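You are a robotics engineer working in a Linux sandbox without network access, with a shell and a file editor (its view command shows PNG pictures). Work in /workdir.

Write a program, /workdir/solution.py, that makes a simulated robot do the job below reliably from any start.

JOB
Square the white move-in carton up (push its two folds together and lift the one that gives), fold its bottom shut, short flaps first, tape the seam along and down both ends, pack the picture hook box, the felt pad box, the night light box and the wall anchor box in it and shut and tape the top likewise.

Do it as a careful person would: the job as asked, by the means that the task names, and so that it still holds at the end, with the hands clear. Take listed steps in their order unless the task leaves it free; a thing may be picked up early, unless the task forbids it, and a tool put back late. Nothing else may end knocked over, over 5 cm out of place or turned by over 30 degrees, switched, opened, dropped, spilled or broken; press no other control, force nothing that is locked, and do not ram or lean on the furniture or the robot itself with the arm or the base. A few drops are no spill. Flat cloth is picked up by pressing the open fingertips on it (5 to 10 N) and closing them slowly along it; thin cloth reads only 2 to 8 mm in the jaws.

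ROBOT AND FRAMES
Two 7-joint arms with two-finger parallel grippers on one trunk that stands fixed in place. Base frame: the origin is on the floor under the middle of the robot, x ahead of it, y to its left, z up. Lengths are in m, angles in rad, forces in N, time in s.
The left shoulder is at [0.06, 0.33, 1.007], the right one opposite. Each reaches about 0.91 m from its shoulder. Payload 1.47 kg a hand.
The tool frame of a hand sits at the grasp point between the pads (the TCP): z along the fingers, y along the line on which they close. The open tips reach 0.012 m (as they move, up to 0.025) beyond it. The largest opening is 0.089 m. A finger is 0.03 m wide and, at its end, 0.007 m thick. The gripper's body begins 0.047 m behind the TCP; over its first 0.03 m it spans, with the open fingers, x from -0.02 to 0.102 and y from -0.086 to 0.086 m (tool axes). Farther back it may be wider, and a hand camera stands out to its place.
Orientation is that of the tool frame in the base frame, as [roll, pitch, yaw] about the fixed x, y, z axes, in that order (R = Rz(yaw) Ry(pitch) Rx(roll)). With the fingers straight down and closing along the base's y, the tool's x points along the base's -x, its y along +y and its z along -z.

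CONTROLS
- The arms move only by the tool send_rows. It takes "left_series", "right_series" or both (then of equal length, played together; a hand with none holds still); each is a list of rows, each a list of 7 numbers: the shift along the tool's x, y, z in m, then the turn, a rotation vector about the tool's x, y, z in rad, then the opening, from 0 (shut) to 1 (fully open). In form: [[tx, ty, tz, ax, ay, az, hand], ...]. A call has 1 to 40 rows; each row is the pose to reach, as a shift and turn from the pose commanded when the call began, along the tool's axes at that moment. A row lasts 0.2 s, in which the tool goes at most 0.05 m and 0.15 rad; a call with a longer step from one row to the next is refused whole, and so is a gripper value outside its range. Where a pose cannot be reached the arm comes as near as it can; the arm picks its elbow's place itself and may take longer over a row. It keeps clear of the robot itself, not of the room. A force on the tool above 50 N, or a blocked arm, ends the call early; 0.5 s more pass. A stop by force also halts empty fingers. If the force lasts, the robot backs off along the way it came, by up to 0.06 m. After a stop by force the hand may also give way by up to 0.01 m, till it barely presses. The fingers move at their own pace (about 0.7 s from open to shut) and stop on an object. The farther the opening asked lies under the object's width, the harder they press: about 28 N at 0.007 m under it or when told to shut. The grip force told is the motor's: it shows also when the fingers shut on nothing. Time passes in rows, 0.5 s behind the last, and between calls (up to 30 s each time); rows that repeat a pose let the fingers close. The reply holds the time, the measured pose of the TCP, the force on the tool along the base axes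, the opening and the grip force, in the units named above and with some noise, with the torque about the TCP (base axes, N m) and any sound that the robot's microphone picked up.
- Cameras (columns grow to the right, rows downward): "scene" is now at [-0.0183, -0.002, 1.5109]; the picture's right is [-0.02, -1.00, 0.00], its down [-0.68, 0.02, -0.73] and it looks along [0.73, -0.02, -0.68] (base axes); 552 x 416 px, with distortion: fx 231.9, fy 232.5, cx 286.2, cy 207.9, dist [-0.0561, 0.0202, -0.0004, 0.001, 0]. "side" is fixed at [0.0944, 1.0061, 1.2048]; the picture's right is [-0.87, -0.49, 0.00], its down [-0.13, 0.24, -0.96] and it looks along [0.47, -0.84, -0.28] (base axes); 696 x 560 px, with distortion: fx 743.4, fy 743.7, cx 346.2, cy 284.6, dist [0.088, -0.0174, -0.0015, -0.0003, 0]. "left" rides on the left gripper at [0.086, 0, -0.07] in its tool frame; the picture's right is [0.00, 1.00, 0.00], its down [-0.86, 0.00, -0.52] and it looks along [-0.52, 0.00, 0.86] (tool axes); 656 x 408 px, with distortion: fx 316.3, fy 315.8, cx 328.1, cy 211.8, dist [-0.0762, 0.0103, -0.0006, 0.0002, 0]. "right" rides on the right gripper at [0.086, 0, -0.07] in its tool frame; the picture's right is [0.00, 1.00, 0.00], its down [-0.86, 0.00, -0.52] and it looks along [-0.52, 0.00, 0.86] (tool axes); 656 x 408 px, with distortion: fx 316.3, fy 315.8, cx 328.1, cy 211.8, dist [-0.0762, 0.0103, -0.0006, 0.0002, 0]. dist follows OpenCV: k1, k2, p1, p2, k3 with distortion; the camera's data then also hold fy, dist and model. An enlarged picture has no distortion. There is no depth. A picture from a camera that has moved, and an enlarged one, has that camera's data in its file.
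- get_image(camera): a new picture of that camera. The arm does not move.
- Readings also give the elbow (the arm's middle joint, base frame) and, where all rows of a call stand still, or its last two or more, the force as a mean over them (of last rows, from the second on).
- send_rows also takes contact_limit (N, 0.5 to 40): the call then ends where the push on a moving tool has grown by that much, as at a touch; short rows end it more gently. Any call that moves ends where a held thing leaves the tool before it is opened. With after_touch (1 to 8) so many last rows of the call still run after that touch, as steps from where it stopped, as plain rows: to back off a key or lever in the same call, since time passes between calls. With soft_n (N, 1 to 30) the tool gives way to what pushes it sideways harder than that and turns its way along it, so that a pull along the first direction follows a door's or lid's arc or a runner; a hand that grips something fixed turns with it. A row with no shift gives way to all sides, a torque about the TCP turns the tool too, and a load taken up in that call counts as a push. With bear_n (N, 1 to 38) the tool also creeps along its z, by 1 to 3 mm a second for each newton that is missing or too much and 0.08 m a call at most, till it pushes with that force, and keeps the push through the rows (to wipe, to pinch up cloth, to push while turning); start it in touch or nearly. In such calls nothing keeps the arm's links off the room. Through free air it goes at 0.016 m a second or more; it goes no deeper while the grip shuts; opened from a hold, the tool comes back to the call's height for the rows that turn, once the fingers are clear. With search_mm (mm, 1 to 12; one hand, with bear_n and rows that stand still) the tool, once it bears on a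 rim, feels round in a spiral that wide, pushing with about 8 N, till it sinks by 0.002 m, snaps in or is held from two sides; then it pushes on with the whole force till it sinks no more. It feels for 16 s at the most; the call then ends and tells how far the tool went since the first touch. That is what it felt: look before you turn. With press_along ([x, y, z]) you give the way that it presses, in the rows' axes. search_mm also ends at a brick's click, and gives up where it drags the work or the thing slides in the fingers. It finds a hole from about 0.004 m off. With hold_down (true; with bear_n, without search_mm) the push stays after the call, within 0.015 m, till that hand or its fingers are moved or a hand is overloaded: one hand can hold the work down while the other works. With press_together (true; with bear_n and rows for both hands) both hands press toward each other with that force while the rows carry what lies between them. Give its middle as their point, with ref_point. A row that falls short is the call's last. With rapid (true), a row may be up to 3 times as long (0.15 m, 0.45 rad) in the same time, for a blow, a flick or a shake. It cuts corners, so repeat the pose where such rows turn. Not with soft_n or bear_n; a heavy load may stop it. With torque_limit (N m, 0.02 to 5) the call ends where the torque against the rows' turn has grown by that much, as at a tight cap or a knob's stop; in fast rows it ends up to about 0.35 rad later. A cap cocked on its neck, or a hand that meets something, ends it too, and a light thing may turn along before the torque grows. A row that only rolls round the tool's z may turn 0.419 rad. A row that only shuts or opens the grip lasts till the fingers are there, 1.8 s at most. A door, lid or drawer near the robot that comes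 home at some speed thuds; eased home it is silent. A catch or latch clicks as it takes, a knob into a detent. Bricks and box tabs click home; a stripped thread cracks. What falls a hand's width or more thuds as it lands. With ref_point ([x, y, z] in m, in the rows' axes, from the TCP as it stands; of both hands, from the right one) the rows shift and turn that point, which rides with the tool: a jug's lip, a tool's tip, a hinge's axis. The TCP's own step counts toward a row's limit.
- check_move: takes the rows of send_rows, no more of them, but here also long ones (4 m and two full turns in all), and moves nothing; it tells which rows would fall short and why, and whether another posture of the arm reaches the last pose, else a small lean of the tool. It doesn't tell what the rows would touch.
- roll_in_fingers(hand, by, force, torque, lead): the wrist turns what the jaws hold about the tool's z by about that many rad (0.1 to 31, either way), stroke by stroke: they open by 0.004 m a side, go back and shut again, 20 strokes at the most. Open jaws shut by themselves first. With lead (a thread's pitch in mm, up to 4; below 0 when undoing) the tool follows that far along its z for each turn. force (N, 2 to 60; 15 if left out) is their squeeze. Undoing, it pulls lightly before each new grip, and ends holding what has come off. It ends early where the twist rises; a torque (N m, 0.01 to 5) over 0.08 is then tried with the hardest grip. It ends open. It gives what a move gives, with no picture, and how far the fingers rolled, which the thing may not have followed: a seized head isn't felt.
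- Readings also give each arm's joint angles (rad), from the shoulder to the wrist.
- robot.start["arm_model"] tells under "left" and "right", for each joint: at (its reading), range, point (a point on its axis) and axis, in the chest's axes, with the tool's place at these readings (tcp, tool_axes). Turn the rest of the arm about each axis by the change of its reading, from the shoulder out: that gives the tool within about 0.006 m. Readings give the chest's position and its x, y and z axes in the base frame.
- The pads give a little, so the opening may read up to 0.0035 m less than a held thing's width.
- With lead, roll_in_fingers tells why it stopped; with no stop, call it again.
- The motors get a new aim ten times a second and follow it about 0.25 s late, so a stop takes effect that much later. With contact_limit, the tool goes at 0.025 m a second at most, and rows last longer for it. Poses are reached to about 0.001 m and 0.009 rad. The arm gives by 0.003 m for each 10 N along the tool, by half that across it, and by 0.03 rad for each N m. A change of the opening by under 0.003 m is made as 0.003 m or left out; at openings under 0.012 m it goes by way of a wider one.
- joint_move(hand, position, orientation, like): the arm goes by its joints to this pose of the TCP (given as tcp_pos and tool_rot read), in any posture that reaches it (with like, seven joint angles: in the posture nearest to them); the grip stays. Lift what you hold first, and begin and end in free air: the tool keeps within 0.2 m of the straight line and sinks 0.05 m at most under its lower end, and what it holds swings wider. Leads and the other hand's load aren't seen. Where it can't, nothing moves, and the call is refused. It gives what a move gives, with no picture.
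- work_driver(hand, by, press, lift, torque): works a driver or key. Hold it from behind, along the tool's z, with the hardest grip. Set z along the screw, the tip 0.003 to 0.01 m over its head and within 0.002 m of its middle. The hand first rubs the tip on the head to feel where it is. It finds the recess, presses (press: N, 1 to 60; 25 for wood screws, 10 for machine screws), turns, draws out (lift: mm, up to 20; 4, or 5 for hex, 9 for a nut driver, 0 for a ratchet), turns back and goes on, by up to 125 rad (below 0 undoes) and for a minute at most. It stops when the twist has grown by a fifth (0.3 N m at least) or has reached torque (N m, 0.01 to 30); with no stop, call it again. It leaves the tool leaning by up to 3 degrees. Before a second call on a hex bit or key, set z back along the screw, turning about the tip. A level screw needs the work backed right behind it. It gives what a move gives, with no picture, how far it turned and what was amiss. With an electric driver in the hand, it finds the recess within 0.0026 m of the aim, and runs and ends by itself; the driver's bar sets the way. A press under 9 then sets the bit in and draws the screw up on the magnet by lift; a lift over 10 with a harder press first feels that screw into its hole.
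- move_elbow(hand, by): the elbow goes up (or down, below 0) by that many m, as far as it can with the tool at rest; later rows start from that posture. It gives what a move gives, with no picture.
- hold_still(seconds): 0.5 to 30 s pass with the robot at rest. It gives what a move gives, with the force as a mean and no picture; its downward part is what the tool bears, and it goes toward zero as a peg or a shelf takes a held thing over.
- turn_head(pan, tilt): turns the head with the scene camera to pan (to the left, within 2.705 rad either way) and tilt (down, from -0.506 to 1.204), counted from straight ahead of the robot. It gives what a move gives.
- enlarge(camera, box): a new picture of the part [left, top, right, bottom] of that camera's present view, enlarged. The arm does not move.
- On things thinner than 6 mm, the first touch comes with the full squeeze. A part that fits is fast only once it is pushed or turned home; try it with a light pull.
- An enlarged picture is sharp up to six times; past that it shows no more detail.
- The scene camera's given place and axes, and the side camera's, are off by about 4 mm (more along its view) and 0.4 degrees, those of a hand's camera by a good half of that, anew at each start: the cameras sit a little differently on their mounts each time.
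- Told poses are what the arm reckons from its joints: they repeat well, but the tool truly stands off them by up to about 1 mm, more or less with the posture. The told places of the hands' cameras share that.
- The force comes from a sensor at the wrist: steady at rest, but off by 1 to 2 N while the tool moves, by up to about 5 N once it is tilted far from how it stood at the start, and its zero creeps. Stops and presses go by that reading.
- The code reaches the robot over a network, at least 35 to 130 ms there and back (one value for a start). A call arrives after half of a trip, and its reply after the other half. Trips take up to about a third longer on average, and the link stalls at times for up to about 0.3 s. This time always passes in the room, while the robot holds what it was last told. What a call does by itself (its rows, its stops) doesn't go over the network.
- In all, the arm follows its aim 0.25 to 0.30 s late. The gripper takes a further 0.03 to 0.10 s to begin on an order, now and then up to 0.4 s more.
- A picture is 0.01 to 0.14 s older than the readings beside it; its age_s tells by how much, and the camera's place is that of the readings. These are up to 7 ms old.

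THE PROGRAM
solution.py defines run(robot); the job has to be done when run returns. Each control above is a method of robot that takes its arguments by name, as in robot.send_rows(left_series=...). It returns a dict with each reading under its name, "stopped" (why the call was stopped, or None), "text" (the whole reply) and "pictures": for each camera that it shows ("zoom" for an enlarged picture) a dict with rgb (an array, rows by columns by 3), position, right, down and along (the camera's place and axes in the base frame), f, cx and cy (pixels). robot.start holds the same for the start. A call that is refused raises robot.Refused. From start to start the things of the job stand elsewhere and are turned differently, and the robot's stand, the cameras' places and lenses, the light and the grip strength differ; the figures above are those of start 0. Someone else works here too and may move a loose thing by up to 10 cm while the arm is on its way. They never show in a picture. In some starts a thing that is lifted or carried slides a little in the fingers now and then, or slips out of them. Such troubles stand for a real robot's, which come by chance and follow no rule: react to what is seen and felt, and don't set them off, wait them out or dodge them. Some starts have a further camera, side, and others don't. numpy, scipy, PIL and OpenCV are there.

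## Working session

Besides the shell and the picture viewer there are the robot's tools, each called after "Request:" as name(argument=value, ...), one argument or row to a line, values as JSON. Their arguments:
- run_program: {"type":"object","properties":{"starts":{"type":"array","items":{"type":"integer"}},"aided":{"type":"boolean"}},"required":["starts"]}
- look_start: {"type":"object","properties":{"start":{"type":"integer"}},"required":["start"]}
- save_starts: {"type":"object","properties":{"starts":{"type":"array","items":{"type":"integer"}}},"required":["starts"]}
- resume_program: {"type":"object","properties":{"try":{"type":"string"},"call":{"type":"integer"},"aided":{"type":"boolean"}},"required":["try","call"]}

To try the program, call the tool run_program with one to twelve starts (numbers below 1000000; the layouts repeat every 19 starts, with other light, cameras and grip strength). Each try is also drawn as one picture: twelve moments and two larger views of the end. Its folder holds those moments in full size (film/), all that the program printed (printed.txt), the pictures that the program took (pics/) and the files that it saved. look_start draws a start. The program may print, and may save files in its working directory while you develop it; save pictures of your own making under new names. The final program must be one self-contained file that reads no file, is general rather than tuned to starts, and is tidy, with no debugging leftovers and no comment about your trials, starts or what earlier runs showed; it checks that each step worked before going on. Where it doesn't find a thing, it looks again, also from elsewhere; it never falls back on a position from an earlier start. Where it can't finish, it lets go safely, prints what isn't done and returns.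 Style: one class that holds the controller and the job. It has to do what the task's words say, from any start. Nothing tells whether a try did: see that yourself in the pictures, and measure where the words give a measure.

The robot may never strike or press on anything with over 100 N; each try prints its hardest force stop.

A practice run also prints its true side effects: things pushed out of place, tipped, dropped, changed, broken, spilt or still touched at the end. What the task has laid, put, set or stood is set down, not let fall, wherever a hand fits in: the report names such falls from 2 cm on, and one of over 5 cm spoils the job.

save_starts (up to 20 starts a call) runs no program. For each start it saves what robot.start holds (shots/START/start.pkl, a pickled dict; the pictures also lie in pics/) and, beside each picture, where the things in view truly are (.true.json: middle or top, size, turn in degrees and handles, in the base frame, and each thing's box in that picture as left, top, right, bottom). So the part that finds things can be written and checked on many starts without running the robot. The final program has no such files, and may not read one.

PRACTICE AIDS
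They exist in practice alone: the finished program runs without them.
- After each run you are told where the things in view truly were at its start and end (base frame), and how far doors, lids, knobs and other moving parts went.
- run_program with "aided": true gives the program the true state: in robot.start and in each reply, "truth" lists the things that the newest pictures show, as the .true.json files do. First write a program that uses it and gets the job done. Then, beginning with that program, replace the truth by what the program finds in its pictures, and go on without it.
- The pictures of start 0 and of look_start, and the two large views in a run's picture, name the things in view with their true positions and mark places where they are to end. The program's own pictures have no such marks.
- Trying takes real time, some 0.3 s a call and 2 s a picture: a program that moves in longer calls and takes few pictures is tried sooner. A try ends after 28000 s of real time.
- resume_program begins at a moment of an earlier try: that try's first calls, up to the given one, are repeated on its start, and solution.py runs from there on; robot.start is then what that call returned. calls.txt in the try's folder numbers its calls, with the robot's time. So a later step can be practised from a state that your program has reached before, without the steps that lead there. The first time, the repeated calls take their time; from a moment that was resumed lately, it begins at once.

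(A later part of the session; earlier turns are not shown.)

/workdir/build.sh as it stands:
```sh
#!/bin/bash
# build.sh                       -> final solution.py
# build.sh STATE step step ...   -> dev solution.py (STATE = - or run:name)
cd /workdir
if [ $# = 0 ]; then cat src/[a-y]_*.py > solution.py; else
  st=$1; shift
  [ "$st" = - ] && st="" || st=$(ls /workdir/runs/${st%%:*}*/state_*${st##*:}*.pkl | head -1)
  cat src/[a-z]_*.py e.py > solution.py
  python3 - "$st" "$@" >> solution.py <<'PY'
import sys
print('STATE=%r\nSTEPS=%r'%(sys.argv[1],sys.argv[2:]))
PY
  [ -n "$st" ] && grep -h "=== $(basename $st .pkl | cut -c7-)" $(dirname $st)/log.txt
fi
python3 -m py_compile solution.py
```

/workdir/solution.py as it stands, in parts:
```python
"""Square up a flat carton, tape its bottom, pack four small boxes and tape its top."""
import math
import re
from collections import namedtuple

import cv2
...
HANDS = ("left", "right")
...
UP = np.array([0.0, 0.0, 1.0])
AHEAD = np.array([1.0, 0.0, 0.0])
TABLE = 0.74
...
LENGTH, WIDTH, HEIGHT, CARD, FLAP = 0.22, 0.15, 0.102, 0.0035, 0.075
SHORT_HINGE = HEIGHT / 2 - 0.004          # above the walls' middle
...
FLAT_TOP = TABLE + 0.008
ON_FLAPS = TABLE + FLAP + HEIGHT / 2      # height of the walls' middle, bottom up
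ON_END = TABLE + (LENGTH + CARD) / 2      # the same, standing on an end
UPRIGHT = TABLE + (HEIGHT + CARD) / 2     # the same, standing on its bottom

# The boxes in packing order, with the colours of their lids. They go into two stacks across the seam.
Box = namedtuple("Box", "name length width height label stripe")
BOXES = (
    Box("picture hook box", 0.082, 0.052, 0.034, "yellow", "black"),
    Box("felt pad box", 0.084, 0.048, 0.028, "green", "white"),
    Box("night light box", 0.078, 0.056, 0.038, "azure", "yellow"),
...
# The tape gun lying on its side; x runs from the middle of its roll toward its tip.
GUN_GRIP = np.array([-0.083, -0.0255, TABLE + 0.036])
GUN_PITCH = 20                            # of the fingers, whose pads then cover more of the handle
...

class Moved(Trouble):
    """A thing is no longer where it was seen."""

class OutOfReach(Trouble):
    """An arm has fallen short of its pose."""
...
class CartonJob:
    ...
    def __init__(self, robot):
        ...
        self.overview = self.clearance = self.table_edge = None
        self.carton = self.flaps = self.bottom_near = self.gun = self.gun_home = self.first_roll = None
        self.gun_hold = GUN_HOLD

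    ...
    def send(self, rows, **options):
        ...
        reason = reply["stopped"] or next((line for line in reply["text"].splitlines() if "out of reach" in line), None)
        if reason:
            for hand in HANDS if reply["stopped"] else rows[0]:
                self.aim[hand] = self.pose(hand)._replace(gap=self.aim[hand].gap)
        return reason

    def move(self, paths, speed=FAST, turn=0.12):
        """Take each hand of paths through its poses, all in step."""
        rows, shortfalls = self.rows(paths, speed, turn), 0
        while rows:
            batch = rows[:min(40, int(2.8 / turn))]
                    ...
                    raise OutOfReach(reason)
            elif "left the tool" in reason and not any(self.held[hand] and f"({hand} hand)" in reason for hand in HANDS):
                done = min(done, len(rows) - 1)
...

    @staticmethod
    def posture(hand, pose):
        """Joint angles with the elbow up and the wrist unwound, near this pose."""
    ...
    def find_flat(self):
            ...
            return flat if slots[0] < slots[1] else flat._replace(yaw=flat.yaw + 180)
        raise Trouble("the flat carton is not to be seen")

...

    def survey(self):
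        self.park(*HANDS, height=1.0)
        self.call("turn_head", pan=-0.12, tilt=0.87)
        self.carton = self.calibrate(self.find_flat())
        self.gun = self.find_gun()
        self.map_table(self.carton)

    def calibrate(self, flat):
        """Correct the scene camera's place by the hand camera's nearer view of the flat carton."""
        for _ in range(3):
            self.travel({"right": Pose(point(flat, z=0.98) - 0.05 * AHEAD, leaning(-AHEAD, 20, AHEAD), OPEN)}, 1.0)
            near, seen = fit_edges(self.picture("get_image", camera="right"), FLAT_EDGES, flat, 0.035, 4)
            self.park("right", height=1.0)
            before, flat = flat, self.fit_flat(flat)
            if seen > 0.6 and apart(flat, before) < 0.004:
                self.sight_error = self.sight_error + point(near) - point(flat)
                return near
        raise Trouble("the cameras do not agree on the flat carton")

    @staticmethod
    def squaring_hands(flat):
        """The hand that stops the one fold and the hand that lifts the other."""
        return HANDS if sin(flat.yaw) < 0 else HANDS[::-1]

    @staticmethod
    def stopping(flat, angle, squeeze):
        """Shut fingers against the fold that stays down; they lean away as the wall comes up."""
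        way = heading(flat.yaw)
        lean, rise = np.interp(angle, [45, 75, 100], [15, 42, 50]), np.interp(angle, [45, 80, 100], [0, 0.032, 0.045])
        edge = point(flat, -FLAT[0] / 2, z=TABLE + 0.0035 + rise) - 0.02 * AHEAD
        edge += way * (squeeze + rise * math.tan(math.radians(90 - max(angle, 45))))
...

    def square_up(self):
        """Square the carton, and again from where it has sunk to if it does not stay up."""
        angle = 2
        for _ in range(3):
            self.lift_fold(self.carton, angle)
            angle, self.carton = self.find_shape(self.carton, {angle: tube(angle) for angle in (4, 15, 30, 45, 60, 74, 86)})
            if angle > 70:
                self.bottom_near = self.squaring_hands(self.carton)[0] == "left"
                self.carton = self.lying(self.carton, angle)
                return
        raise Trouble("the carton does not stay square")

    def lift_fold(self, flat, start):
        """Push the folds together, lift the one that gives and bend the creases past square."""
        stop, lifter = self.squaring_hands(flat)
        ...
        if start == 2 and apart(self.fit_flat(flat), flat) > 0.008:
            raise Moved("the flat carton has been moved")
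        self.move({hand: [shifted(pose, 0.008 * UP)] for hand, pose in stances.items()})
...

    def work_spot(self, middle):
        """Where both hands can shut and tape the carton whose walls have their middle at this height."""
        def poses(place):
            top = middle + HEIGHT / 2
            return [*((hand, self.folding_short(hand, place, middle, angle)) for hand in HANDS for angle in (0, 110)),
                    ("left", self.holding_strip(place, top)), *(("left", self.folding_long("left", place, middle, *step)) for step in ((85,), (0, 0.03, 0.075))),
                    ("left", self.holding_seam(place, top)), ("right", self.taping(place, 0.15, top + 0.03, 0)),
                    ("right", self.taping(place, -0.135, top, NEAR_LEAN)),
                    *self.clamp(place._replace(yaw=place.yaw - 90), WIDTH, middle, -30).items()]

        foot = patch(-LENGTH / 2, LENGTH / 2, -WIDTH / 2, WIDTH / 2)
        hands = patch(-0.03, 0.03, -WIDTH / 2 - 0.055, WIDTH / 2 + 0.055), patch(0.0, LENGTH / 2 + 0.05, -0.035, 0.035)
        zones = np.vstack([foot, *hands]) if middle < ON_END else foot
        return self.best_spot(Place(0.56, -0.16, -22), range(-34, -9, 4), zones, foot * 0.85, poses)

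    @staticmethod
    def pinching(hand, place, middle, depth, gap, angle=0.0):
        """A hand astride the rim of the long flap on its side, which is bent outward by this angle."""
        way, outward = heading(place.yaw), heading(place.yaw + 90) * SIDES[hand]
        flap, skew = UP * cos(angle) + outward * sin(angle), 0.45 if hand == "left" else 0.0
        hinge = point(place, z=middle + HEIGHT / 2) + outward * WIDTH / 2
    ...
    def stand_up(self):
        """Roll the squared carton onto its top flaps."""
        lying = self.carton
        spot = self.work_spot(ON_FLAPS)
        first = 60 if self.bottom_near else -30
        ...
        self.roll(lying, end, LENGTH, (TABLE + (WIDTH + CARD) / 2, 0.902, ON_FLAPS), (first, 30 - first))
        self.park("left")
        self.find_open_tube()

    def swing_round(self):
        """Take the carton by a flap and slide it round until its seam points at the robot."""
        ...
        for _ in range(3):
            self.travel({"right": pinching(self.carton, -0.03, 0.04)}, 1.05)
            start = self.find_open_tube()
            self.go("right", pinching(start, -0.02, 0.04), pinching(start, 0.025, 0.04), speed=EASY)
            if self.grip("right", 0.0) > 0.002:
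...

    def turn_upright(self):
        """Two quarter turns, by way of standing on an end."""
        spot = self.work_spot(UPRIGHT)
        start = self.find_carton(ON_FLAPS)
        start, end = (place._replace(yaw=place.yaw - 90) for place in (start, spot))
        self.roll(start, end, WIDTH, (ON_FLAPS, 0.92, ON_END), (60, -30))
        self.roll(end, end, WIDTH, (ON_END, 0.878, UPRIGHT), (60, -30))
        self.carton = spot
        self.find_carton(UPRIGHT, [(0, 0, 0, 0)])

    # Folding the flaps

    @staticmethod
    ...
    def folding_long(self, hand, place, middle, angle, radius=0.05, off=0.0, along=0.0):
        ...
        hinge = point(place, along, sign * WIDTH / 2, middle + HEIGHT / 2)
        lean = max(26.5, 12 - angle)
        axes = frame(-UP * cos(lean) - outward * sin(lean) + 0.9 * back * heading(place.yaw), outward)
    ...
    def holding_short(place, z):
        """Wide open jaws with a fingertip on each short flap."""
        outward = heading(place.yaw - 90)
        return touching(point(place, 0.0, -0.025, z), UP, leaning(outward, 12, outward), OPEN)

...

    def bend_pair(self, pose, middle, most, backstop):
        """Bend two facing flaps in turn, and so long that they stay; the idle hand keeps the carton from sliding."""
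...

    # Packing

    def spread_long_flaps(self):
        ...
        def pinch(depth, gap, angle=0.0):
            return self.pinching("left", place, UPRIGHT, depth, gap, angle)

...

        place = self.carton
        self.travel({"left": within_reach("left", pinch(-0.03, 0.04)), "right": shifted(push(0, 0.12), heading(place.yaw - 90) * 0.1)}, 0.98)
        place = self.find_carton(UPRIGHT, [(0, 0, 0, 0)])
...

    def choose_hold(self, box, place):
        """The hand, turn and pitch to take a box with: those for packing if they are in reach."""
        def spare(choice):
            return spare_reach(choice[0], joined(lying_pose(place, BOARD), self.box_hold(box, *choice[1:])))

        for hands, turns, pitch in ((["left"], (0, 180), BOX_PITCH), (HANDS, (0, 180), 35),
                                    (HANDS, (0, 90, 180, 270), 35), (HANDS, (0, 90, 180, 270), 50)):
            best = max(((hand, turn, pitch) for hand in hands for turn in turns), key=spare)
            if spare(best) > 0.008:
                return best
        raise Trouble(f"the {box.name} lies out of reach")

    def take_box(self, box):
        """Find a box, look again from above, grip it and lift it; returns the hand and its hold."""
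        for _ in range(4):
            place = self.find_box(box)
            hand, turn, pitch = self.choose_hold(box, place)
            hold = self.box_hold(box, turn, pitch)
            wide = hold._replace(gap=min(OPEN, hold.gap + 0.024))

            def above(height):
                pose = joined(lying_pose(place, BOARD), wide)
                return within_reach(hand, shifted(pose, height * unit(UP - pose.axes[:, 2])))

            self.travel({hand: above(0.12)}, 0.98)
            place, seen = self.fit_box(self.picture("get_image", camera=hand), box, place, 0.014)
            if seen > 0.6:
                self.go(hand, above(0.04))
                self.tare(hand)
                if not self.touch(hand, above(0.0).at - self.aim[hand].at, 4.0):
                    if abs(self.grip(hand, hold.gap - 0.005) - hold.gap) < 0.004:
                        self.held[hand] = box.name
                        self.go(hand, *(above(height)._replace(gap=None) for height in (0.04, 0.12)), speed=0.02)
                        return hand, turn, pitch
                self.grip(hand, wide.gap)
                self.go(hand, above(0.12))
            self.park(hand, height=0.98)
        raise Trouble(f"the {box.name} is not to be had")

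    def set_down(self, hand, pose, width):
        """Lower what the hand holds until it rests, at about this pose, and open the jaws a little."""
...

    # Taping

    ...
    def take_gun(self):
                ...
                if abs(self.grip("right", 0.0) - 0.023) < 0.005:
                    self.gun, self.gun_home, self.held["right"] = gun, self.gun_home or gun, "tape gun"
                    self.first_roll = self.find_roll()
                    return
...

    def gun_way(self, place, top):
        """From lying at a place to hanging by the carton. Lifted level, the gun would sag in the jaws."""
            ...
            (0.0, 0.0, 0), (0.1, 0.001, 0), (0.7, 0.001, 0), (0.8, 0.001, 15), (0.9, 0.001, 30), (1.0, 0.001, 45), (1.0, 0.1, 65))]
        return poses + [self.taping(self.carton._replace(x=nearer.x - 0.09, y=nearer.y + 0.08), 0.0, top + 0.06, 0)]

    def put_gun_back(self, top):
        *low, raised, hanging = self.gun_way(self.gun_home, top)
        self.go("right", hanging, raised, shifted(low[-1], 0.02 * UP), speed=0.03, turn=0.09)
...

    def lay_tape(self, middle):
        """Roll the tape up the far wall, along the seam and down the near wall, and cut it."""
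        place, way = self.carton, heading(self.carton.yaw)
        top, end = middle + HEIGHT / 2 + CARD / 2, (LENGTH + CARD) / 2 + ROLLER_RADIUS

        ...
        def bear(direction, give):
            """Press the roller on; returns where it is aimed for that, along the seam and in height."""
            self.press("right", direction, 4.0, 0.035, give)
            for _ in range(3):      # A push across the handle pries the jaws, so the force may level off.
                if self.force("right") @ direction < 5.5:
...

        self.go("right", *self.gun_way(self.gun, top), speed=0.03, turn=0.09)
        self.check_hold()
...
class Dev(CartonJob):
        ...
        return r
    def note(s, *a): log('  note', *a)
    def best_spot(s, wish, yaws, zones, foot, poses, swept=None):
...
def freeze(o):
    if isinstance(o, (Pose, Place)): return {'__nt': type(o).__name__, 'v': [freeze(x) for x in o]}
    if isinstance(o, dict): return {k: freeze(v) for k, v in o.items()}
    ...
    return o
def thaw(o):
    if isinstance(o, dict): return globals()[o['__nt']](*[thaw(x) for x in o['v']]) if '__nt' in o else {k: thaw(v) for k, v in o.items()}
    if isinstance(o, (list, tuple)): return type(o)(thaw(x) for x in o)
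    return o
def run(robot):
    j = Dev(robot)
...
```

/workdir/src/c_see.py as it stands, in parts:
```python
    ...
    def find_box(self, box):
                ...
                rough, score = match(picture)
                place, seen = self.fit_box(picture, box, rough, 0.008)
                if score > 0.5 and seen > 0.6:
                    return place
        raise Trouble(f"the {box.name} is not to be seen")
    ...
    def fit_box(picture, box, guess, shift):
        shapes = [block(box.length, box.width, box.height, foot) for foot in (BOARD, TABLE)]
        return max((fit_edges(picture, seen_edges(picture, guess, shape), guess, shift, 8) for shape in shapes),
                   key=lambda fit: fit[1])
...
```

```bash
cd /workdir; cat > ed.py <<'E'
import re
def sub(path, old, new, count=1):
    s=open(path).read()
    assert s.count(old)>=1, (path, old[:60])
    open(path,'w').write(s.replace(old,new,count))
def cut(path, start, end, new):
    s=open(path).read(); i=s.index(start); k=s.index(end,i+1) if end else len(s)
    open(path,'w').write(s[:i]+new+s[k:])
A,B,C,D,E,Z=('/workdir/src/%s.py'%n for n in ('a_head','b_ctrl','c_see','d_job','e_run','z_dev'))
E
python3 - <<'EOF'
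from ed import *
# controller: lost things
sub(B,'''        if reason:
            for hand in HANDS if reply["stopped"] else rows[0]:
                self.aim[hand] = self.pose(hand)._replace(gap=self.aim[hand].gap)
        return reason
''','''        if reason:
            for hand in HANDS if reply["stopped"] else rows[0]:
                self.aim[hand] = self.pose(hand)._replace(gap=self.aim[hand].gap)
        for hand, thing in self.held.items():
            if thing and (self.pose(hand).gap < 0.005 or self.reply[f"{hand}_finger_force"] < 2.0):
                self.held[hand] = None
                raise Trouble(f"the {thing.name} has slipped out of the {hand} hand")
        return reason
''')
sub(B,'''elif "left the tool" in reason and not any(self.held[hand] and f"({hand} hand)" in reason for hand in HANDS):''','''elif "left the tool" in reason:''')
sub(B,'self.carton = self.flaps = self.bottom_near = self.gun = self.gun_home = self.first_roll = None','''self.carton = self.flaps = self.bottom_near = self.gun = self.gun_home = self.first_roll = None
        self.middle, self.top_folded = ON_FLAPS, False''')
sub(A,'''GUN_GRIP = np''','''GUN = namedtuple("Tool", "name")("tape gun")
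GUN_GRIP = np''')
cut(D,'    def survey','    @staticmethod\n    def squaring_hands','''    def survey(self):
        self.park(*HANDS, height=1.0)
        self.call("turn_head", pan=-0.12, tilt=0.87)
        self.look_around()
        self.carton = self.calibrate(self.find_flat())
        self.gun = self.find_gun()
        self.map_table(self.carton)

    def calibrate(self, flat):
        """Correct the scene camera by the hand camera's nearer view of the flat carton."""
        for _ in range(3):
            self.travel({"right": Pose(point(flat, z=0.98) - 0.05 * AHEAD, leaning(-AHEAD, 20, AHEAD), OPEN)}, 1.0)
            near, seen = fit_edges(self.picture("get_image", camera="right"), FLAT_EDGES, flat, 0.035, 4)
            self.park("right", height=1.0)
            before, flat = flat, self.fit_flat(flat)
            if seen > 0.6 and apart(flat, before) < 0.004:
                self.correct_sight(point(flat, z=FLAT_TOP), point(near, z=FLAT_TOP))
                return near
        raise Trouble("the cameras do not agree on the flat carton")

    def hover(self, stances, height, find):
        """Bring the hands to their stances over the carton, and follow it if it is not where it was."""
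        for _ in range(3):
            before = self.carton
            self.travel(stances(before), height)
            if apart(find(), before) < 0.012 and abs(self.carton.yaw - before.yaw) < 6:
                return self.carton
        raise Trouble("the carton does not stay in its place")

''')
cut(D,'    def square_up','    def lift_fold','''    def square_up(self):
        """Square the carton, and again from where it has sunk to if it does not stay up."""
        for _ in range(4):
            angle = self.find_tube()
            if angle > 70:
                self.bottom_near = self.squaring_hands(self.carton)[0] == "left"
                return
            if angle == 2:
                self.carton = self.fit_flat(self.carton)
                self.make_room()
            self.lift_fold(self.carton, angle)
        raise Trouble("the carton does not stay square")

''')
sub(D,'raise Moved("the flat','raise Trouble("the flat')
cut(A,'class Moved','class OutOfReach','')
sub(D,'''        lying = self.carton
        spot = self.work_spot(ON_FLAPS)''','''        angle = self.find_tube()
        lying, spot = self.lying(self.carton, angle), self.work_spot(ON_FLAPS)''')
sub(D,'''        self.park("left")
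        self.find_open_tube()

    def swing_round''','''        self.park("left")

    def swing_round''')
sub(D,'''            self.travel({"right": pinching(self.carton, -0.03, 0.04)}, 1.05)
            start = self.find_open_tube()
''','''            start = self.hover(lambda place: {"right": pinching(place, -0.03, 0.04)}, 1.05, self.find_open_tube)
''')
cut(D,'    def work_spot','    @staticmethod\n    def pinching','''    def work_spot(self, middle):
        """Where both hands can shut and tape the carton whose walls have their middle at this height."""
        def poses(place):
            top = middle + HEIGHT / 2
            needed = [("left", self.holding_strip(place, top)), ("left", self.holding_seam(place, top)),
                      ("left", self.folding_long("left", place, middle, 85)),
                      ("right", self.taping(place, 0.15, top + 0.03, 0)), ("right", self.taping(place, -0.135, top, NEAR_LEAN)),
                      *self.clamp(place._replace(yaw=place.yaw - 90), WIDTH, middle, -30).items()]
            if middle == UPRIGHT:
                return needed + [("left", self.packing(place, box, height)) for box in BOXES[:2] for height in (0.0, 0.17)]
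            return needed + [("left", self.beside_long("left", place, middle)),
                             *((hand, self.folding_short(hand, place, middle, angle)) for hand in HANDS for angle in (0, 110))]

        foot = patch(-LENGTH / 2, LENGTH / 2, -WIDTH / 2, WIDTH / 2)
        hands = (patch(-0.08, 0.08, 0.0, WIDTH / 2 + 0.055) if middle == UPRIGHT
                 else patch(-0.03, 0.03, -WIDTH / 2 - 0.055, WIDTH / 2 + 0.055))
        zones = np.vstack([foot, hands, patch(0.0, LENGTH / 2 + 0.09, -0.03, 0.03)])
        return self.best_spot(Place(0.56, -0.16, -22), range(-34, -9, 4), zones, foot * 0.85, poses)

''')
cut(D,'    def turn_upright','    # Folding the flaps','''    def turn_upright(self):
        """Two quarter turns, by way of standing on an end."""
        spot = self.work_spot(UPRIGHT)
        end = spot._replace(yaw=spot.yaw - 90)
        if self.middle == ON_FLAPS:
            start = self.find_carton(ON_FLAPS, SHUT)
            self.roll(start._replace(yaw=start.yaw - 90), end, WIDTH, (ON_FLAPS, 0.92, ON_END), (60, -30))
            self.middle = ON_END
        self.roll(end, end, WIDTH, (ON_END, 0.878, UPRIGHT), (60, -30))
        self.middle, self.carton = UPRIGHT, spot

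''')
sub(D,'lean = max(26.5, 12 - angle)','lean = np.clip(12 - angle, 26.5, 45)')
cut(D,'    @staticmethod\n    def holding_short','    @staticmethod\n    def holding_seam','''    def beside_long(self, hand, place, middle, height=0.0):
        """A hand outside the long flap on its side, however far that is spread."""
        step = (0, 0.03, 0.075) if middle == ON_FLAPS else (SPREAD[hand], 0.1 if hand == "right" else 0.07, 0.01)
        return shifted(self.folding_long(hand, place, middle, *step), height * UP)

    @staticmethod
    def holding_short(place, along, z, gap=OPEN):
        """The right hand with its fingertips in line with the seam, out of the left long flap's way."""
        outward = heading(place.yaw - 90)
        return touching(point(place, along, -0.038, z), UP, leaning(outward, 12, outward), gap)

''')
sub(A,'''
# The boxes in packing order''','''SPREAD = {"left": -35, "right": -85}      # beyond where the long flaps rest while the carton is packed

# The boxes in packing order''')
cut(D,'    def bend_pair','    # Packing','''    def fold_short_flaps(self):
        """Bend the bottom's short flaps in turn; the idle hand keeps the carton from sliding."""
        def poses(hand, *steps):
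            return [self.folding_short(hand, self.carton, ON_FLAPS, *step) for step in steps]

        self.hover(lambda place: {hand: self.folding_short(hand, place, ON_FLAPS, 0, 0.11, 0.014) for hand in HANDS},
                   ON_FLAPS + 0.18, lambda: self.find_carton(ON_FLAPS, ALL_UP, LONG_UP, shears=(-8, -4, 0, 4, 8)))
        for hand, idle in (HANDS[::-1], HANDS):
            self.move({hand: poses(hand, (0, 0.055, 0.014)), idle: poses(idle, (0, -0.008, 0.014))}, 0.02)
            self.tare(hand)
            self.move({hand: poses(hand, (0, 0.055)), idle: poses(idle, (0, -0.008))}, SLOW)
            self.go(hand, *poses(hand, *((angle, 0.052) for angle in np.linspace(10, 110, 11))), speed=0.008)
            self.dwell(hand, 6)
            self.go(hand, *poses(hand, *((angle,) for angle in np.linspace(110, 45, 5)), (25, 0.06, 0.01)), speed=EASY)
            self.move({hand: poses(hand, (0, 0.055, 0.014)), idle: poses(idle, (0, -0.008, 0.014))}, 0.02)
        self.move({hand: [within_reach(hand, poses(hand, (0, 0.11, 0.014))[0])] for hand in HANDS})

    def dwell(self, hand, seconds):
        """Hold a flap bent until its crease has set."""
        self.wait(seconds)
        if np.linalg.norm(self.force(hand)) < 1.0:
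            raise Trouble("a flap has slipped from under the finger")

    def crease_short_flaps(self):
        """Press both short flaps so far into the empty carton that they spring back no higher than its rim."""
        def play(steps, speed):
            self.move({hand: [self.folding_short(hand, self.carton, ON_FLAPS, *step) for step in steps]
                       for hand in HANDS}, speed)

        self.hover(lambda place: {hand: self.folding_short(hand, place, ON_FLAPS, 0, 0.11, 0.014) for hand in HANDS},
                   ON_FLAPS + 0.16, lambda: self.find_carton(ON_FLAPS, LONG_UP))
        play([(20, 0.1), (50, 0.052)], 0.02)
        play([(angle, 0.052) for angle in np.linspace(60, 156, 10)], 0.008)
        self.wait(10)
        play([(angle,) for angle in np.linspace(156, 70, 6)] + [(20, 0.1)], EASY)

    def pin_short_flaps(self):
        """Fold the top's near flap, then the far one with jaws so wide that they end up holding both down."""
        def near(place, angle, radius=0.046, off=0.0):
            outward = -heading(place.yaw)
            hinge = point(place, -LENGTH / 2, 0.028, UPRIGHT + SHORT_HINGE)
            return self.on_flap(hinge, outward, angle, radius, off, leaning(outward, 38, outward))

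        def far(angle, radius=0.064, off=0.0):
            off += CARD / 2
            return self.holding_short(place, (LENGTH - OPEN) / 2 - radius * sin(angle) + off * cos(angle),
                                      UPRIGHT + SHORT_HINGE + radius * cos(angle) + off * sin(angle))

        stack = FLOOR + BOXES[0].height + BOXES[2].height
        place = self.hover(lambda place: {"left": shifted(near(place, 0, 0.11, 0.03), 0.06 * heading(place.yaw + 90)),
                                          "right": self.holding_short(place, 0.05, UPRIGHT + 0.17, 0.0)},
                           UPRIGHT + 0.2, lambda: self.find_carton(UPRIGHT, SHORT_UP, (None, 55, None, 0), (None, 55, None, 55)))
        self.tare(*HANDS)
        if self.flaps[1] == 0:
            self.go("right", self.holding_short(place, 0.05, stack + 0.015, 0.0), speed=0.025)
            self.go("right", self.holding_short(place, 0.05, stack + 0.002, 0.0), speed=SLOW)
            self.hold_down("right", 10.0, 0.0004)
        self.go("left", near(place, 0, 0.055, 0.02), speed=0.02)
        self.go("left", *(near(place, angle) for angle in range(0, 101, 10)), speed=0.008)
        self.press("left", -UP, 8.0, 0.008)
        self.go("right", self.holding_short(place, 0.05, UPRIGHT + 0.15, 0.0), far(0, 0.1, 0.014), speed=0.03)
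        self.grip("right", OPEN)
        self.go("right", far(0, 0.064, 0.014), speed=EASY)
        self.go("right", *(far(angle) for angle in range(0, 97, 8)), speed=0.008)
        self.hold_down("right", 13.0, 0.0006)
        self.go("left", near(place, 70, 0.046, 0.02), near(place, 0, 0.11, 0.03), speed=0.02)
        self.travel({"left": shifted(self.beside_long("left", place, UPRIGHT, 0.11), 0.1 * heading(place.yaw + 150))}, 1.0)
        self.go("left", self.beside_long("left", place, UPRIGHT, 0.08))

    def fold_long_flap(self, hand, along):
        def poses(*angles):
            return [self.folding_long(hand, self.carton, self.middle, angle, np.interp(angle, [0, 45], [0.062, 0.048]), 0.0, along)
                    for angle in angles]

        self.go(hand, self.beside_long(hand, self.carton, self.middle))
        self.tare(hand)
        self.go(hand, *poses(*range(SPREAD[hand], 0, 10) if self.middle == UPRIGHT else (), 0), speed=EASY)
        for angles in ((10, 20), (30, 40), (55, 70, 85, 95)):
            self.go(hand, *poses(*angles), speed=0.008)
            if np.linalg.norm(self.force(hand)) > 22:
                raise Trouble("a long flap catches on the short ones")

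    def fold_long_flaps(self):
        """Fold the long flaps over the short ones and end with the left hand on both."""
        middle, top = self.middle, self.middle + HEIGHT / 2 + CARD / 2
        if middle == UPRIGHT and not self.top_folded:
            self.pin_short_flaps()
        else:
            self.hover(lambda place: {hand: self.beside_long(hand, place, middle, 0.11) for hand in HANDS}, middle + 0.18,
                       lambda: self.find_carton(middle, LONG_UP, AJAR, SHUT))
        place = self.carton
        if middle == ON_FLAPS:
            self.go("right", self.folding_long("right", place, middle, 0, -0.008, 0.03))
            self.go("right", self.folding_long("right", place, middle, 0, -0.008), speed=0.008)
        self.fold_long_flap("left", 0.0)
        self.hold_down("left", 18.0)
        if middle == UPRIGHT:
            self.top_folded = True
            self.nudge("right", 0.1 * UP, 0.02)
            self.go("right", self.beside_long("right", place, middle, 0.12))
        self.fold_long_flap("right", 0.05)
        self.go("left", self.folding_long("left", place, middle, 50, 0.06, 0.04), speed=EASY)
        self.travel({"left": self.holding_seam(place, top + 0.075)}, top + 0.1)
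        self.tare("left")
        self.go("left", self.holding_seam(place, top + 0.003), speed=0.008)
        self.hold_down("left", 12.0)
        self.go("right", self.folding_long("right", place, middle, 60, 0.05, 0.05, 0.05), self.beside_long("right", place, middle, 0.13))
        self.hold_down("left", 16.0)

''')
cut(D,'        place = self.carton\n        self.travel({"left": within_reach("left", pinch','    @staticmethod\n    def box_hold','''        self.hover(lambda place: {"left": within_reach("left", pinch(-0.03, 0.04)),
                                  "right": shifted(push(0, 0.12), heading(place.yaw - 90) * 0.1)},
                   0.98, lambda: self.find_carton(UPRIGHT, ALL_UP, SHORT_UP))
        self.go("left", pinch(-0.02, 0.04), pinch(0.035, 0.04), speed=EASY)
        if self.grip("left", 0.0) < 0.002:
            raise Trouble("the left long flap is not in the jaws")
        self.go("right", push(0, 0.11, 0.012), push(0, 0.055, 0.012), speed=0.02)
        self.tare("right")
        self.go("right", *(push(angle) for angle in np.linspace(0, 112, 13)), speed=0.008)
        self.go("left", *(pinch(0.035, 0.0, angle) for angle in range(10, 61, 10)), speed=EASY, turn=0.07)
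        self.dwell("right", 5)
        self.go("left", *(pinch(0.035, 0.0, angle) for angle in (45, 30, 18)), speed=EASY, turn=0.07)
        self.go("right", *(push(angle) for angle in range(100, 39, -15)), push(30, 0.06, 0.01), push(20, 0.11), speed=EASY)
        self.grip("left", 0.03)
        self.go("left", pinch(-0.03, 0.03, 18), speed=0.02)
        self.park(*HANDS, height=0.98)

''')
sub(D,'return self.pinching("left", place, UPRIGHT, depth, gap, angle)','return self.pinching("left", self.carton, UPRIGHT, depth, gap, angle)')
sub(D,'''            outward = heading(place.yaw - 90)
            hinge = point(place, 0.0, -WIDTH / 2, UPRIGHT''','''            outward = heading(self.carton.yaw - 90)
            hinge = point(self.carton, 0.0, -WIDTH / 2, UPRIGHT''')
cut(D,'    def choose_hold','    # Taping','''    def choose_hold(self, box, place):
        """The hand, turn and pitch to take a box with: those for packing if there is reach and room."""
        def spare(choice):
            pose = joined(lying_pose(place, BOARD), self.box_hold(box, *choice[1:]))
            return min(spare_reach(choice[0], pose), spare_room(self.carton, pose))

        for hands, turns, pitch in ((["left"], (0, 180), BOX_PITCH), (HANDS, (0, 180), 35),
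                                    (HANDS, (0, 90, 180, 270), 35), (HANDS, (0, 90, 180, 270), 50)):
            best = max(((hand, turn, pitch) for hand in hands for turn in turns), key=spare)
            if spare(best) > 0.008:
                return best
        raise Trouble(f"the {box.name} lies out of reach")

    def take_box(self, box):
        """Find a box, look again from above, grip it and lift it; returns the hand and its hold."""
        for _ in range(4):
            guess = place = self.find_box(box)
            hand, turn, pitch = self.choose_hold(box, place)
            hold = self.box_hold(box, turn, pitch)
            wide = hold._replace(gap=min(OPEN, hold.gap + 0.024))

            def above(height):
                pose = joined(lying_pose(place, BOARD), wide)
                return within_reach(hand, shifted(pose, height * unit(UP - pose.axes[:, 2])))

            self.travel({hand: above(0.12)}, 0.98)
            place, seen = self.fit_box(self.picture("get_image", camera=hand), box, guess, 0.018)
            if seen > 0.75:
                self.go(hand, above(0.04))
                self.tare(hand)
                if not self.touch(hand, above(0.0).at - self.aim[hand].at, 4.0):
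                    if abs(self.grip(hand, hold.gap - 0.005) - hold.gap) < 0.004:
                        self.held[hand] = box
                        self.correct_sight(point(guess, z=BOARD + box.height), point(place, z=BOARD + box.height))
                        self.go(hand, *(above(height)._replace(gap=None) for height in (0.04, 0.12)), speed=0.02)
                        return hand, turn, pitch
                self.grip(hand, wide.gap)
                self.go(hand, above(0.12))
            self.park(hand, height=0.98)
        raise Trouble(f"the {box.name} is not to be had")

    def set_down(self, hand, pose):
        """Lower the box that a hand holds until it rests, at about this pose, and open the jaws a little."""
        self.tare(hand)
        blocked = self.send(self.rows({hand: [shifted(pose, 0.012 * UP)]}, 0.005, 0.05), contact_limit=5.0)
        if blocked or not self.touch(hand, -0.035 * UP):
            raise Trouble(f"the {self.held[hand].name} does not come to rest where it should")
        self.held[hand] = None
        self.grip(hand, min(OPEN, self.pose(hand).gap + 0.0095))

    def put_aside(self, hand):
        """Put the box that a hand holds on a free spot from where the left hand can pack it."""
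        def poses(place):
            return [(hand, joined(lying_pose(place, TABLE), self.box_grip)),
                    ("left", joined(lying_pose(place, TABLE), self.box_hold(self.held[hand])))]

        zones = patch(-0.07, 0.07, -0.07, 0.07)
        spot = self.best_spot(Place(0.55, 0.15, -20), range(-80, 41, 20), zones, zones, poses)
        goal = poses(spot)[0][1]._replace(gap=None)
        self.travel({hand: shifted(goal, 0.06 * UP)}, 0.98)
        self.set_down(hand, goal)
        self.nudge(hand, 0.08 * UP)
        self.park(hand, height=0.98)

    def pack(self, box):
        for _ in range(3):
            self.find_carton(UPRIGHT, SHORT_UP)
            self.map_table()
            hand, turn, pitch = self.take_box(box)
            self.box_grip = self.box_hold(box, turn, pitch)
            if pitch == BOX_PITCH:
                break
            self.put_aside(hand)
        else:
            raise Trouble(f"the {box.name} stays out of reach")
        self.nudge("left", (0.99 - self.aim["left"].at[2]) * UP, FAST)
        place = self.find_carton(UPRIGHT, SHORT_UP)
        self.travel({"left": self.packing(place, box, 0.2, 15)}, 0.99)
        self.go("left", self.packing(place, box, 0.175, 12))
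        self.set_down("left", self.packing(place, box, 0.0))
        self.nudge("left", 0.04 * UP)
        self.go("left", self.packing(place, box, 0.2, 15), speed=0.025)
        self.picture("get_image", camera="left")
        self.park("left", height=0.99)

''')
sub(B,'self.gun_hold = GUN_HOLD','self.gun_hold, self.box_grip = GUN_HOLD, None')
sub(D,'''                    self.gun, self.gun_home, self.held["right"] = gun, self.gun_home or gun, "tape gun"
''','''                    if not self.gun_home:
                        self.correct_sight(point(self.gun, z=TABLE + 0.055), point(gun, z=TABLE + 0.055))
                    self.gun, self.gun_home, self.held["right"] = gun, self.gun_home or gun, GUN
''')
sub(D,'def gun_way(self, place, top):','def gun_way(self, place):')
sub(D,'y=nearer.y + 0.08), 0.0, top + 0.06, 0)]','y=nearer.y + 0.08), 0.0, self.middle + 0.11, 0)]')
sub(D,'def put_gun_back(self, top):','def put_gun_back(self):')
sub(D,'self.gun_way(self.gun_home, top)','self.gun_way(self.gun_home)')
sub(D,'self.gun_way(self.gun, top)','self.gun_way(self.gun)')
sub(D,'def lay_tape(self, middle):','def lay_tape(self):')
sub(D,'''        place, way = self.carton, heading(self.carton.yaw)
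        top, end = middle +''','''        place, way = self.carton, heading(self.carton.yaw)
        top, end = self.middle +''')
sub(D,'''            self.press("right", direction, 4.0, 0.035, give)
''','''            if not self.press("right", direction, 4.0, 0.035, give):
                raise Trouble("the gun's roller does not meet the carton")
''')
open(D,'a').write('''
    def check_tape(self):
        """Look whether tape lies along the whole seam and down the near wall."""
        place, top = self.find_carton(self.middle, SHUT), self.middle + HEIGHT / 2 + CARD
        spots = [point(place, along, 0.0, top) for along in np.linspace(-0.1, 0.1, 11)]
        spots += [point(place, -LENGTH / 2 - CARD, 0.0, top - drop) for drop in (0.015, 0.025, 0.035)]
        picture = self.look_at(point(place, z=self.middle), 0.2)
        if colours(sample(picture["rgb"], project(picture, spots)))["orange"].mean() < 0.9:
            raise Trouble("the tape does not lie all along the seam")

    def seal(self):
        self.fold_long_flaps()
        self.take_gun()
        self.find_carton(self.middle, SHUT)
        self.lay_tape()
        self.put_gun_back()
        self.park("right")
        self.check_tape()
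''')
open(E,'w').write('''
    # The whole job

    def withdraw(self):
        """Put down what the hands hold, let go of the carton and park."""
        def put_down(hand):
            if self.held[hand]:
                self.nudge(hand, max(0.0, self.middle + 0.25 - self.aim[hand].at[2]) * UP, 0.02)
                self.put_gun_back() if self.held[hand] == GUN else self.put_aside(hand)

        def let_go(hand):
            if not self.held[hand]:
                self.grip(hand, min(OPEN, self.pose(hand).gap + 0.015))
                self.go(hand, within_reach(hand, shifted(self.aim[hand], 0.06 * UP)), speed=EASY)
                self.park(hand)

        for action in (put_down, let_go):
            for hand in HANDS[::-1]:
                with contextlib.suppress(Trouble, self.robot.Refused):
                    action(hand)

    def attempt(self, step):
        """Do a step; if it fails, let go and begin it anew from what is then seen."""
        for tries_left in (3, 2, 1, 0):
            try:
                return step()
            except (Trouble, self.robot.Refused) as trouble:
                print(f"Trouble: {trouble}")
                self.withdraw()
                if not tries_left:
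                    raise

    def stages(self):
        return [("squaring the carton up", [self.survey, self.square_up]),
                ("folding the bottom's short flaps", [self.stand_up, self.swing_round, self.fold_short_flaps, self.crease_short_flaps]),
                ("shutting and taping the bottom", [self.seal]),
                ("turning the carton upright", [self.turn_upright, self.spread_long_flaps]),
                *((f"packing the {box.name}", [partial(self.pack, box)]) for box in BOXES),
                ("shutting and taping the top", [self.seal])]

    def do_job(self):
        stages = self.stages()
        for index, (_, steps) in enumerate(stages):
            try:
                for step in steps:
                    self.attempt(step)
            except (Trouble, self.robot.Refused):
                print("Not done: " + "; ".join(name for name, _ in stages[index:]) + ".")
                return
        print("The carton is packed and taped.")


def run(robot):
    CartonJob(robot).do_job()
''')
sub(A,'import math\nimport re\nfrom collections import namedtuple\n','import contextlib\nimport math\nimport re\nfrom collections import namedtuple\nfrom functools import partial\n')
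cut(Z,'def run(robot):',None,'''def print(*a): log('!!', *a)
def run(robot):
    j = Dev(robot)
    if STATE: j.load(STATE)
    todo = [s for _, steps in j.stages() for s in steps]
    steps = []
    for s in STEPS:
        m = re.fullmatch(r'(\\d*):(\\d*)(!?)', s)
        steps += [(i, todo[i], m.group(3)) for i in range(int(m.group(1) or 0), int(m.group(2) or len(todo)))] if m else [(None, s, '!')]
    try:
        for k, (i, step, once) in enumerate(steps):
            if i is None:
                j.save('x%d' % k); exec(step if '(' in step else 'j.%s()' % step, dict(globals(), j=j))
            else:
                j.save('s%02d' % i); step() if once else j.attempt(step)
        j.save('end')
    except Exception:
        log(*[l.strip()[-70:] for l in traceback.format_exc().split('\\n')[1:] if 'File' in l][2:], traceback.format_exc().split('\\n')[-2]); j.save('fail')
        if j.carton: j.snap(point(j.carton, z=0.85), 0.35)
''')
sub(Z,"    def note(s, *a)","""    def withdraw(s):
        log('  where', *[l.split(', in ')[-1] + ':' + l.split('line ')[1].split(',')[0] for l in traceback.format_exc().split('\\n') if 'File' in l]); s.save('trouble%d' % s.n); super().withdraw()
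    def correct_sight(s, seen, true):
        super().correct_sight(seen, true); log('  sight', true - seen, s.sight_error)
    def note(s, *a)""")
sub(Z,"isinstance(o, (Pose, Place))","o is GUN: return {'__gun': 1}\n    if isinstance(o, (Pose, Place, Box))")
sub(Z,"def thaw(o):\n","def thaw(o):\n    if isinstance(o, dict) and '__gun' in o: return GUN\n")
EOF
./build.sh - '0:!' && python3 -m pyflakes solution.py 2>/dev/null | head; cat > /tmp/c4.py <<'E'
import os; os.chdir('/workdir')
src=open('t.py').read().split("if __name__")[0]; exec(src)
for n in range(19):
    s=pickle.load(open('shots/%d/start.pkl'%n,'rb')); T=truth(n); p=s['pictures']['scene']; o=[]
    for box in BOXES:
        def stencil(along, across):
            outside = np.maximum(abs(along) - box.length / 2, abs(across) - box.width / 2)
            stripe = across > 0.27 * box.width
            return (outside < 0) & ~stripe, (outside < 0) & stripe, (outside > 0.004) & (outside < 0.016)
        m=colours(plan_view(p,BOARD+box.height)); r,sc=best_match([m[box.label],m[box.stripe],~m[box.label]],stencil,0.07,range(-180,180,6))
        t=T[box.name]; o.append('%.2f %3d %4d'%(sc,1000*apart(r,Place(*t['centre'][:2],0)),wrap(r.yaw-t['yaw'])))
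    print(n,' | '.join(o))
E
python3 /tmp/c4.py
```

```text
0 0.00 1304   -8 | 0.79   4   -2 | 0.00 1222   -8 | 0.58   8   -2
1 0.96  22 -179 | 0.82   4    1 | 0.55  21 -179 | 0.83   2    1
2 0.67  30   94 | 0.79   0   -2 | 0.63   4   -2 | 0.75   5   -2
3 0.98   4 -179 | 0.83  13    1 | 0.56  10 -179 | 0.70  18    1
4 0.42  66 -139 | 0.78   8   -1 | 0.69  34  179 | 0.76   8   -1
5 0.93  10 -179 | 0.85  10    1 | 0.64  19 -179 | 0.85  14    1
6 0.92   8  179 | 0.87  10   -1 | 0.54  10  173 | 0.39  42 -109
7 0.42  43  -17 | 0.79   4    1 | 0.37  11   -5 | 0.62   7    1
8 0.70  10   -3 | 0.58  20  -21 | 0.54  14    3 | 0.49  13   -3
9 0.80  16  -11 | 0.82  11    1 | 0.49   7    1 | 0.76  11    1
10 0.70  12    0 | 0.76   9    0 | 0.44  31  162 | 0.69  11    0
11 0.97  20 -179 | 0.77  10    1 | 0.60  26 -179 | 0.77   8    1
12 0.97   2 -180 | 0.85  16    0 | 0.60   6 -180 | 0.76  22    0
13 0.78  30    7 | 0.87   5   -5 | 0.63   7    7 | 0.84   6    1
14 0.84  12 -178 | 0.83  15    2 | 0.61   4 -178 | 0.83  20   -4
15 0.65  34  -85 | 0.69  23  -13 | 0.56  28 -169 | 0.76   8   -1
16 0.95   6 -178 | 0.86  26    2 | 0.68   4 -178 | 0.83  29    2
17 0.64  14    2 | 0.81  16    2 | 0.60  42  176 | 0.73  14    2
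18 0.93  12  177 | 0.85  13    3 | 0.47   8  177 | 0.82  15   -3
```

```bash
cd /workdir; python3 - <<'EOF'
from ed import *
sub(C,'''                place, seen = self.fit_box(picture, box, rough, 0.008)
                if score > 0.5 and seen > 0.6:
''','''                place, seen = max((self.fit_box(picture, box, rough._replace(yaw=rough.yaw + turn), 0.026)
                                   for turn in (0, 90)), key=lambda fit: fit[1])
                if score > 0.5 and seen > 0.7:
''')
sub(C,'guess, shift, 8) for shape in shapes),','guess, shift, 12) for shape in shapes),')
EOF
./build.sh - '0:!'
```

```text
(no output)
```

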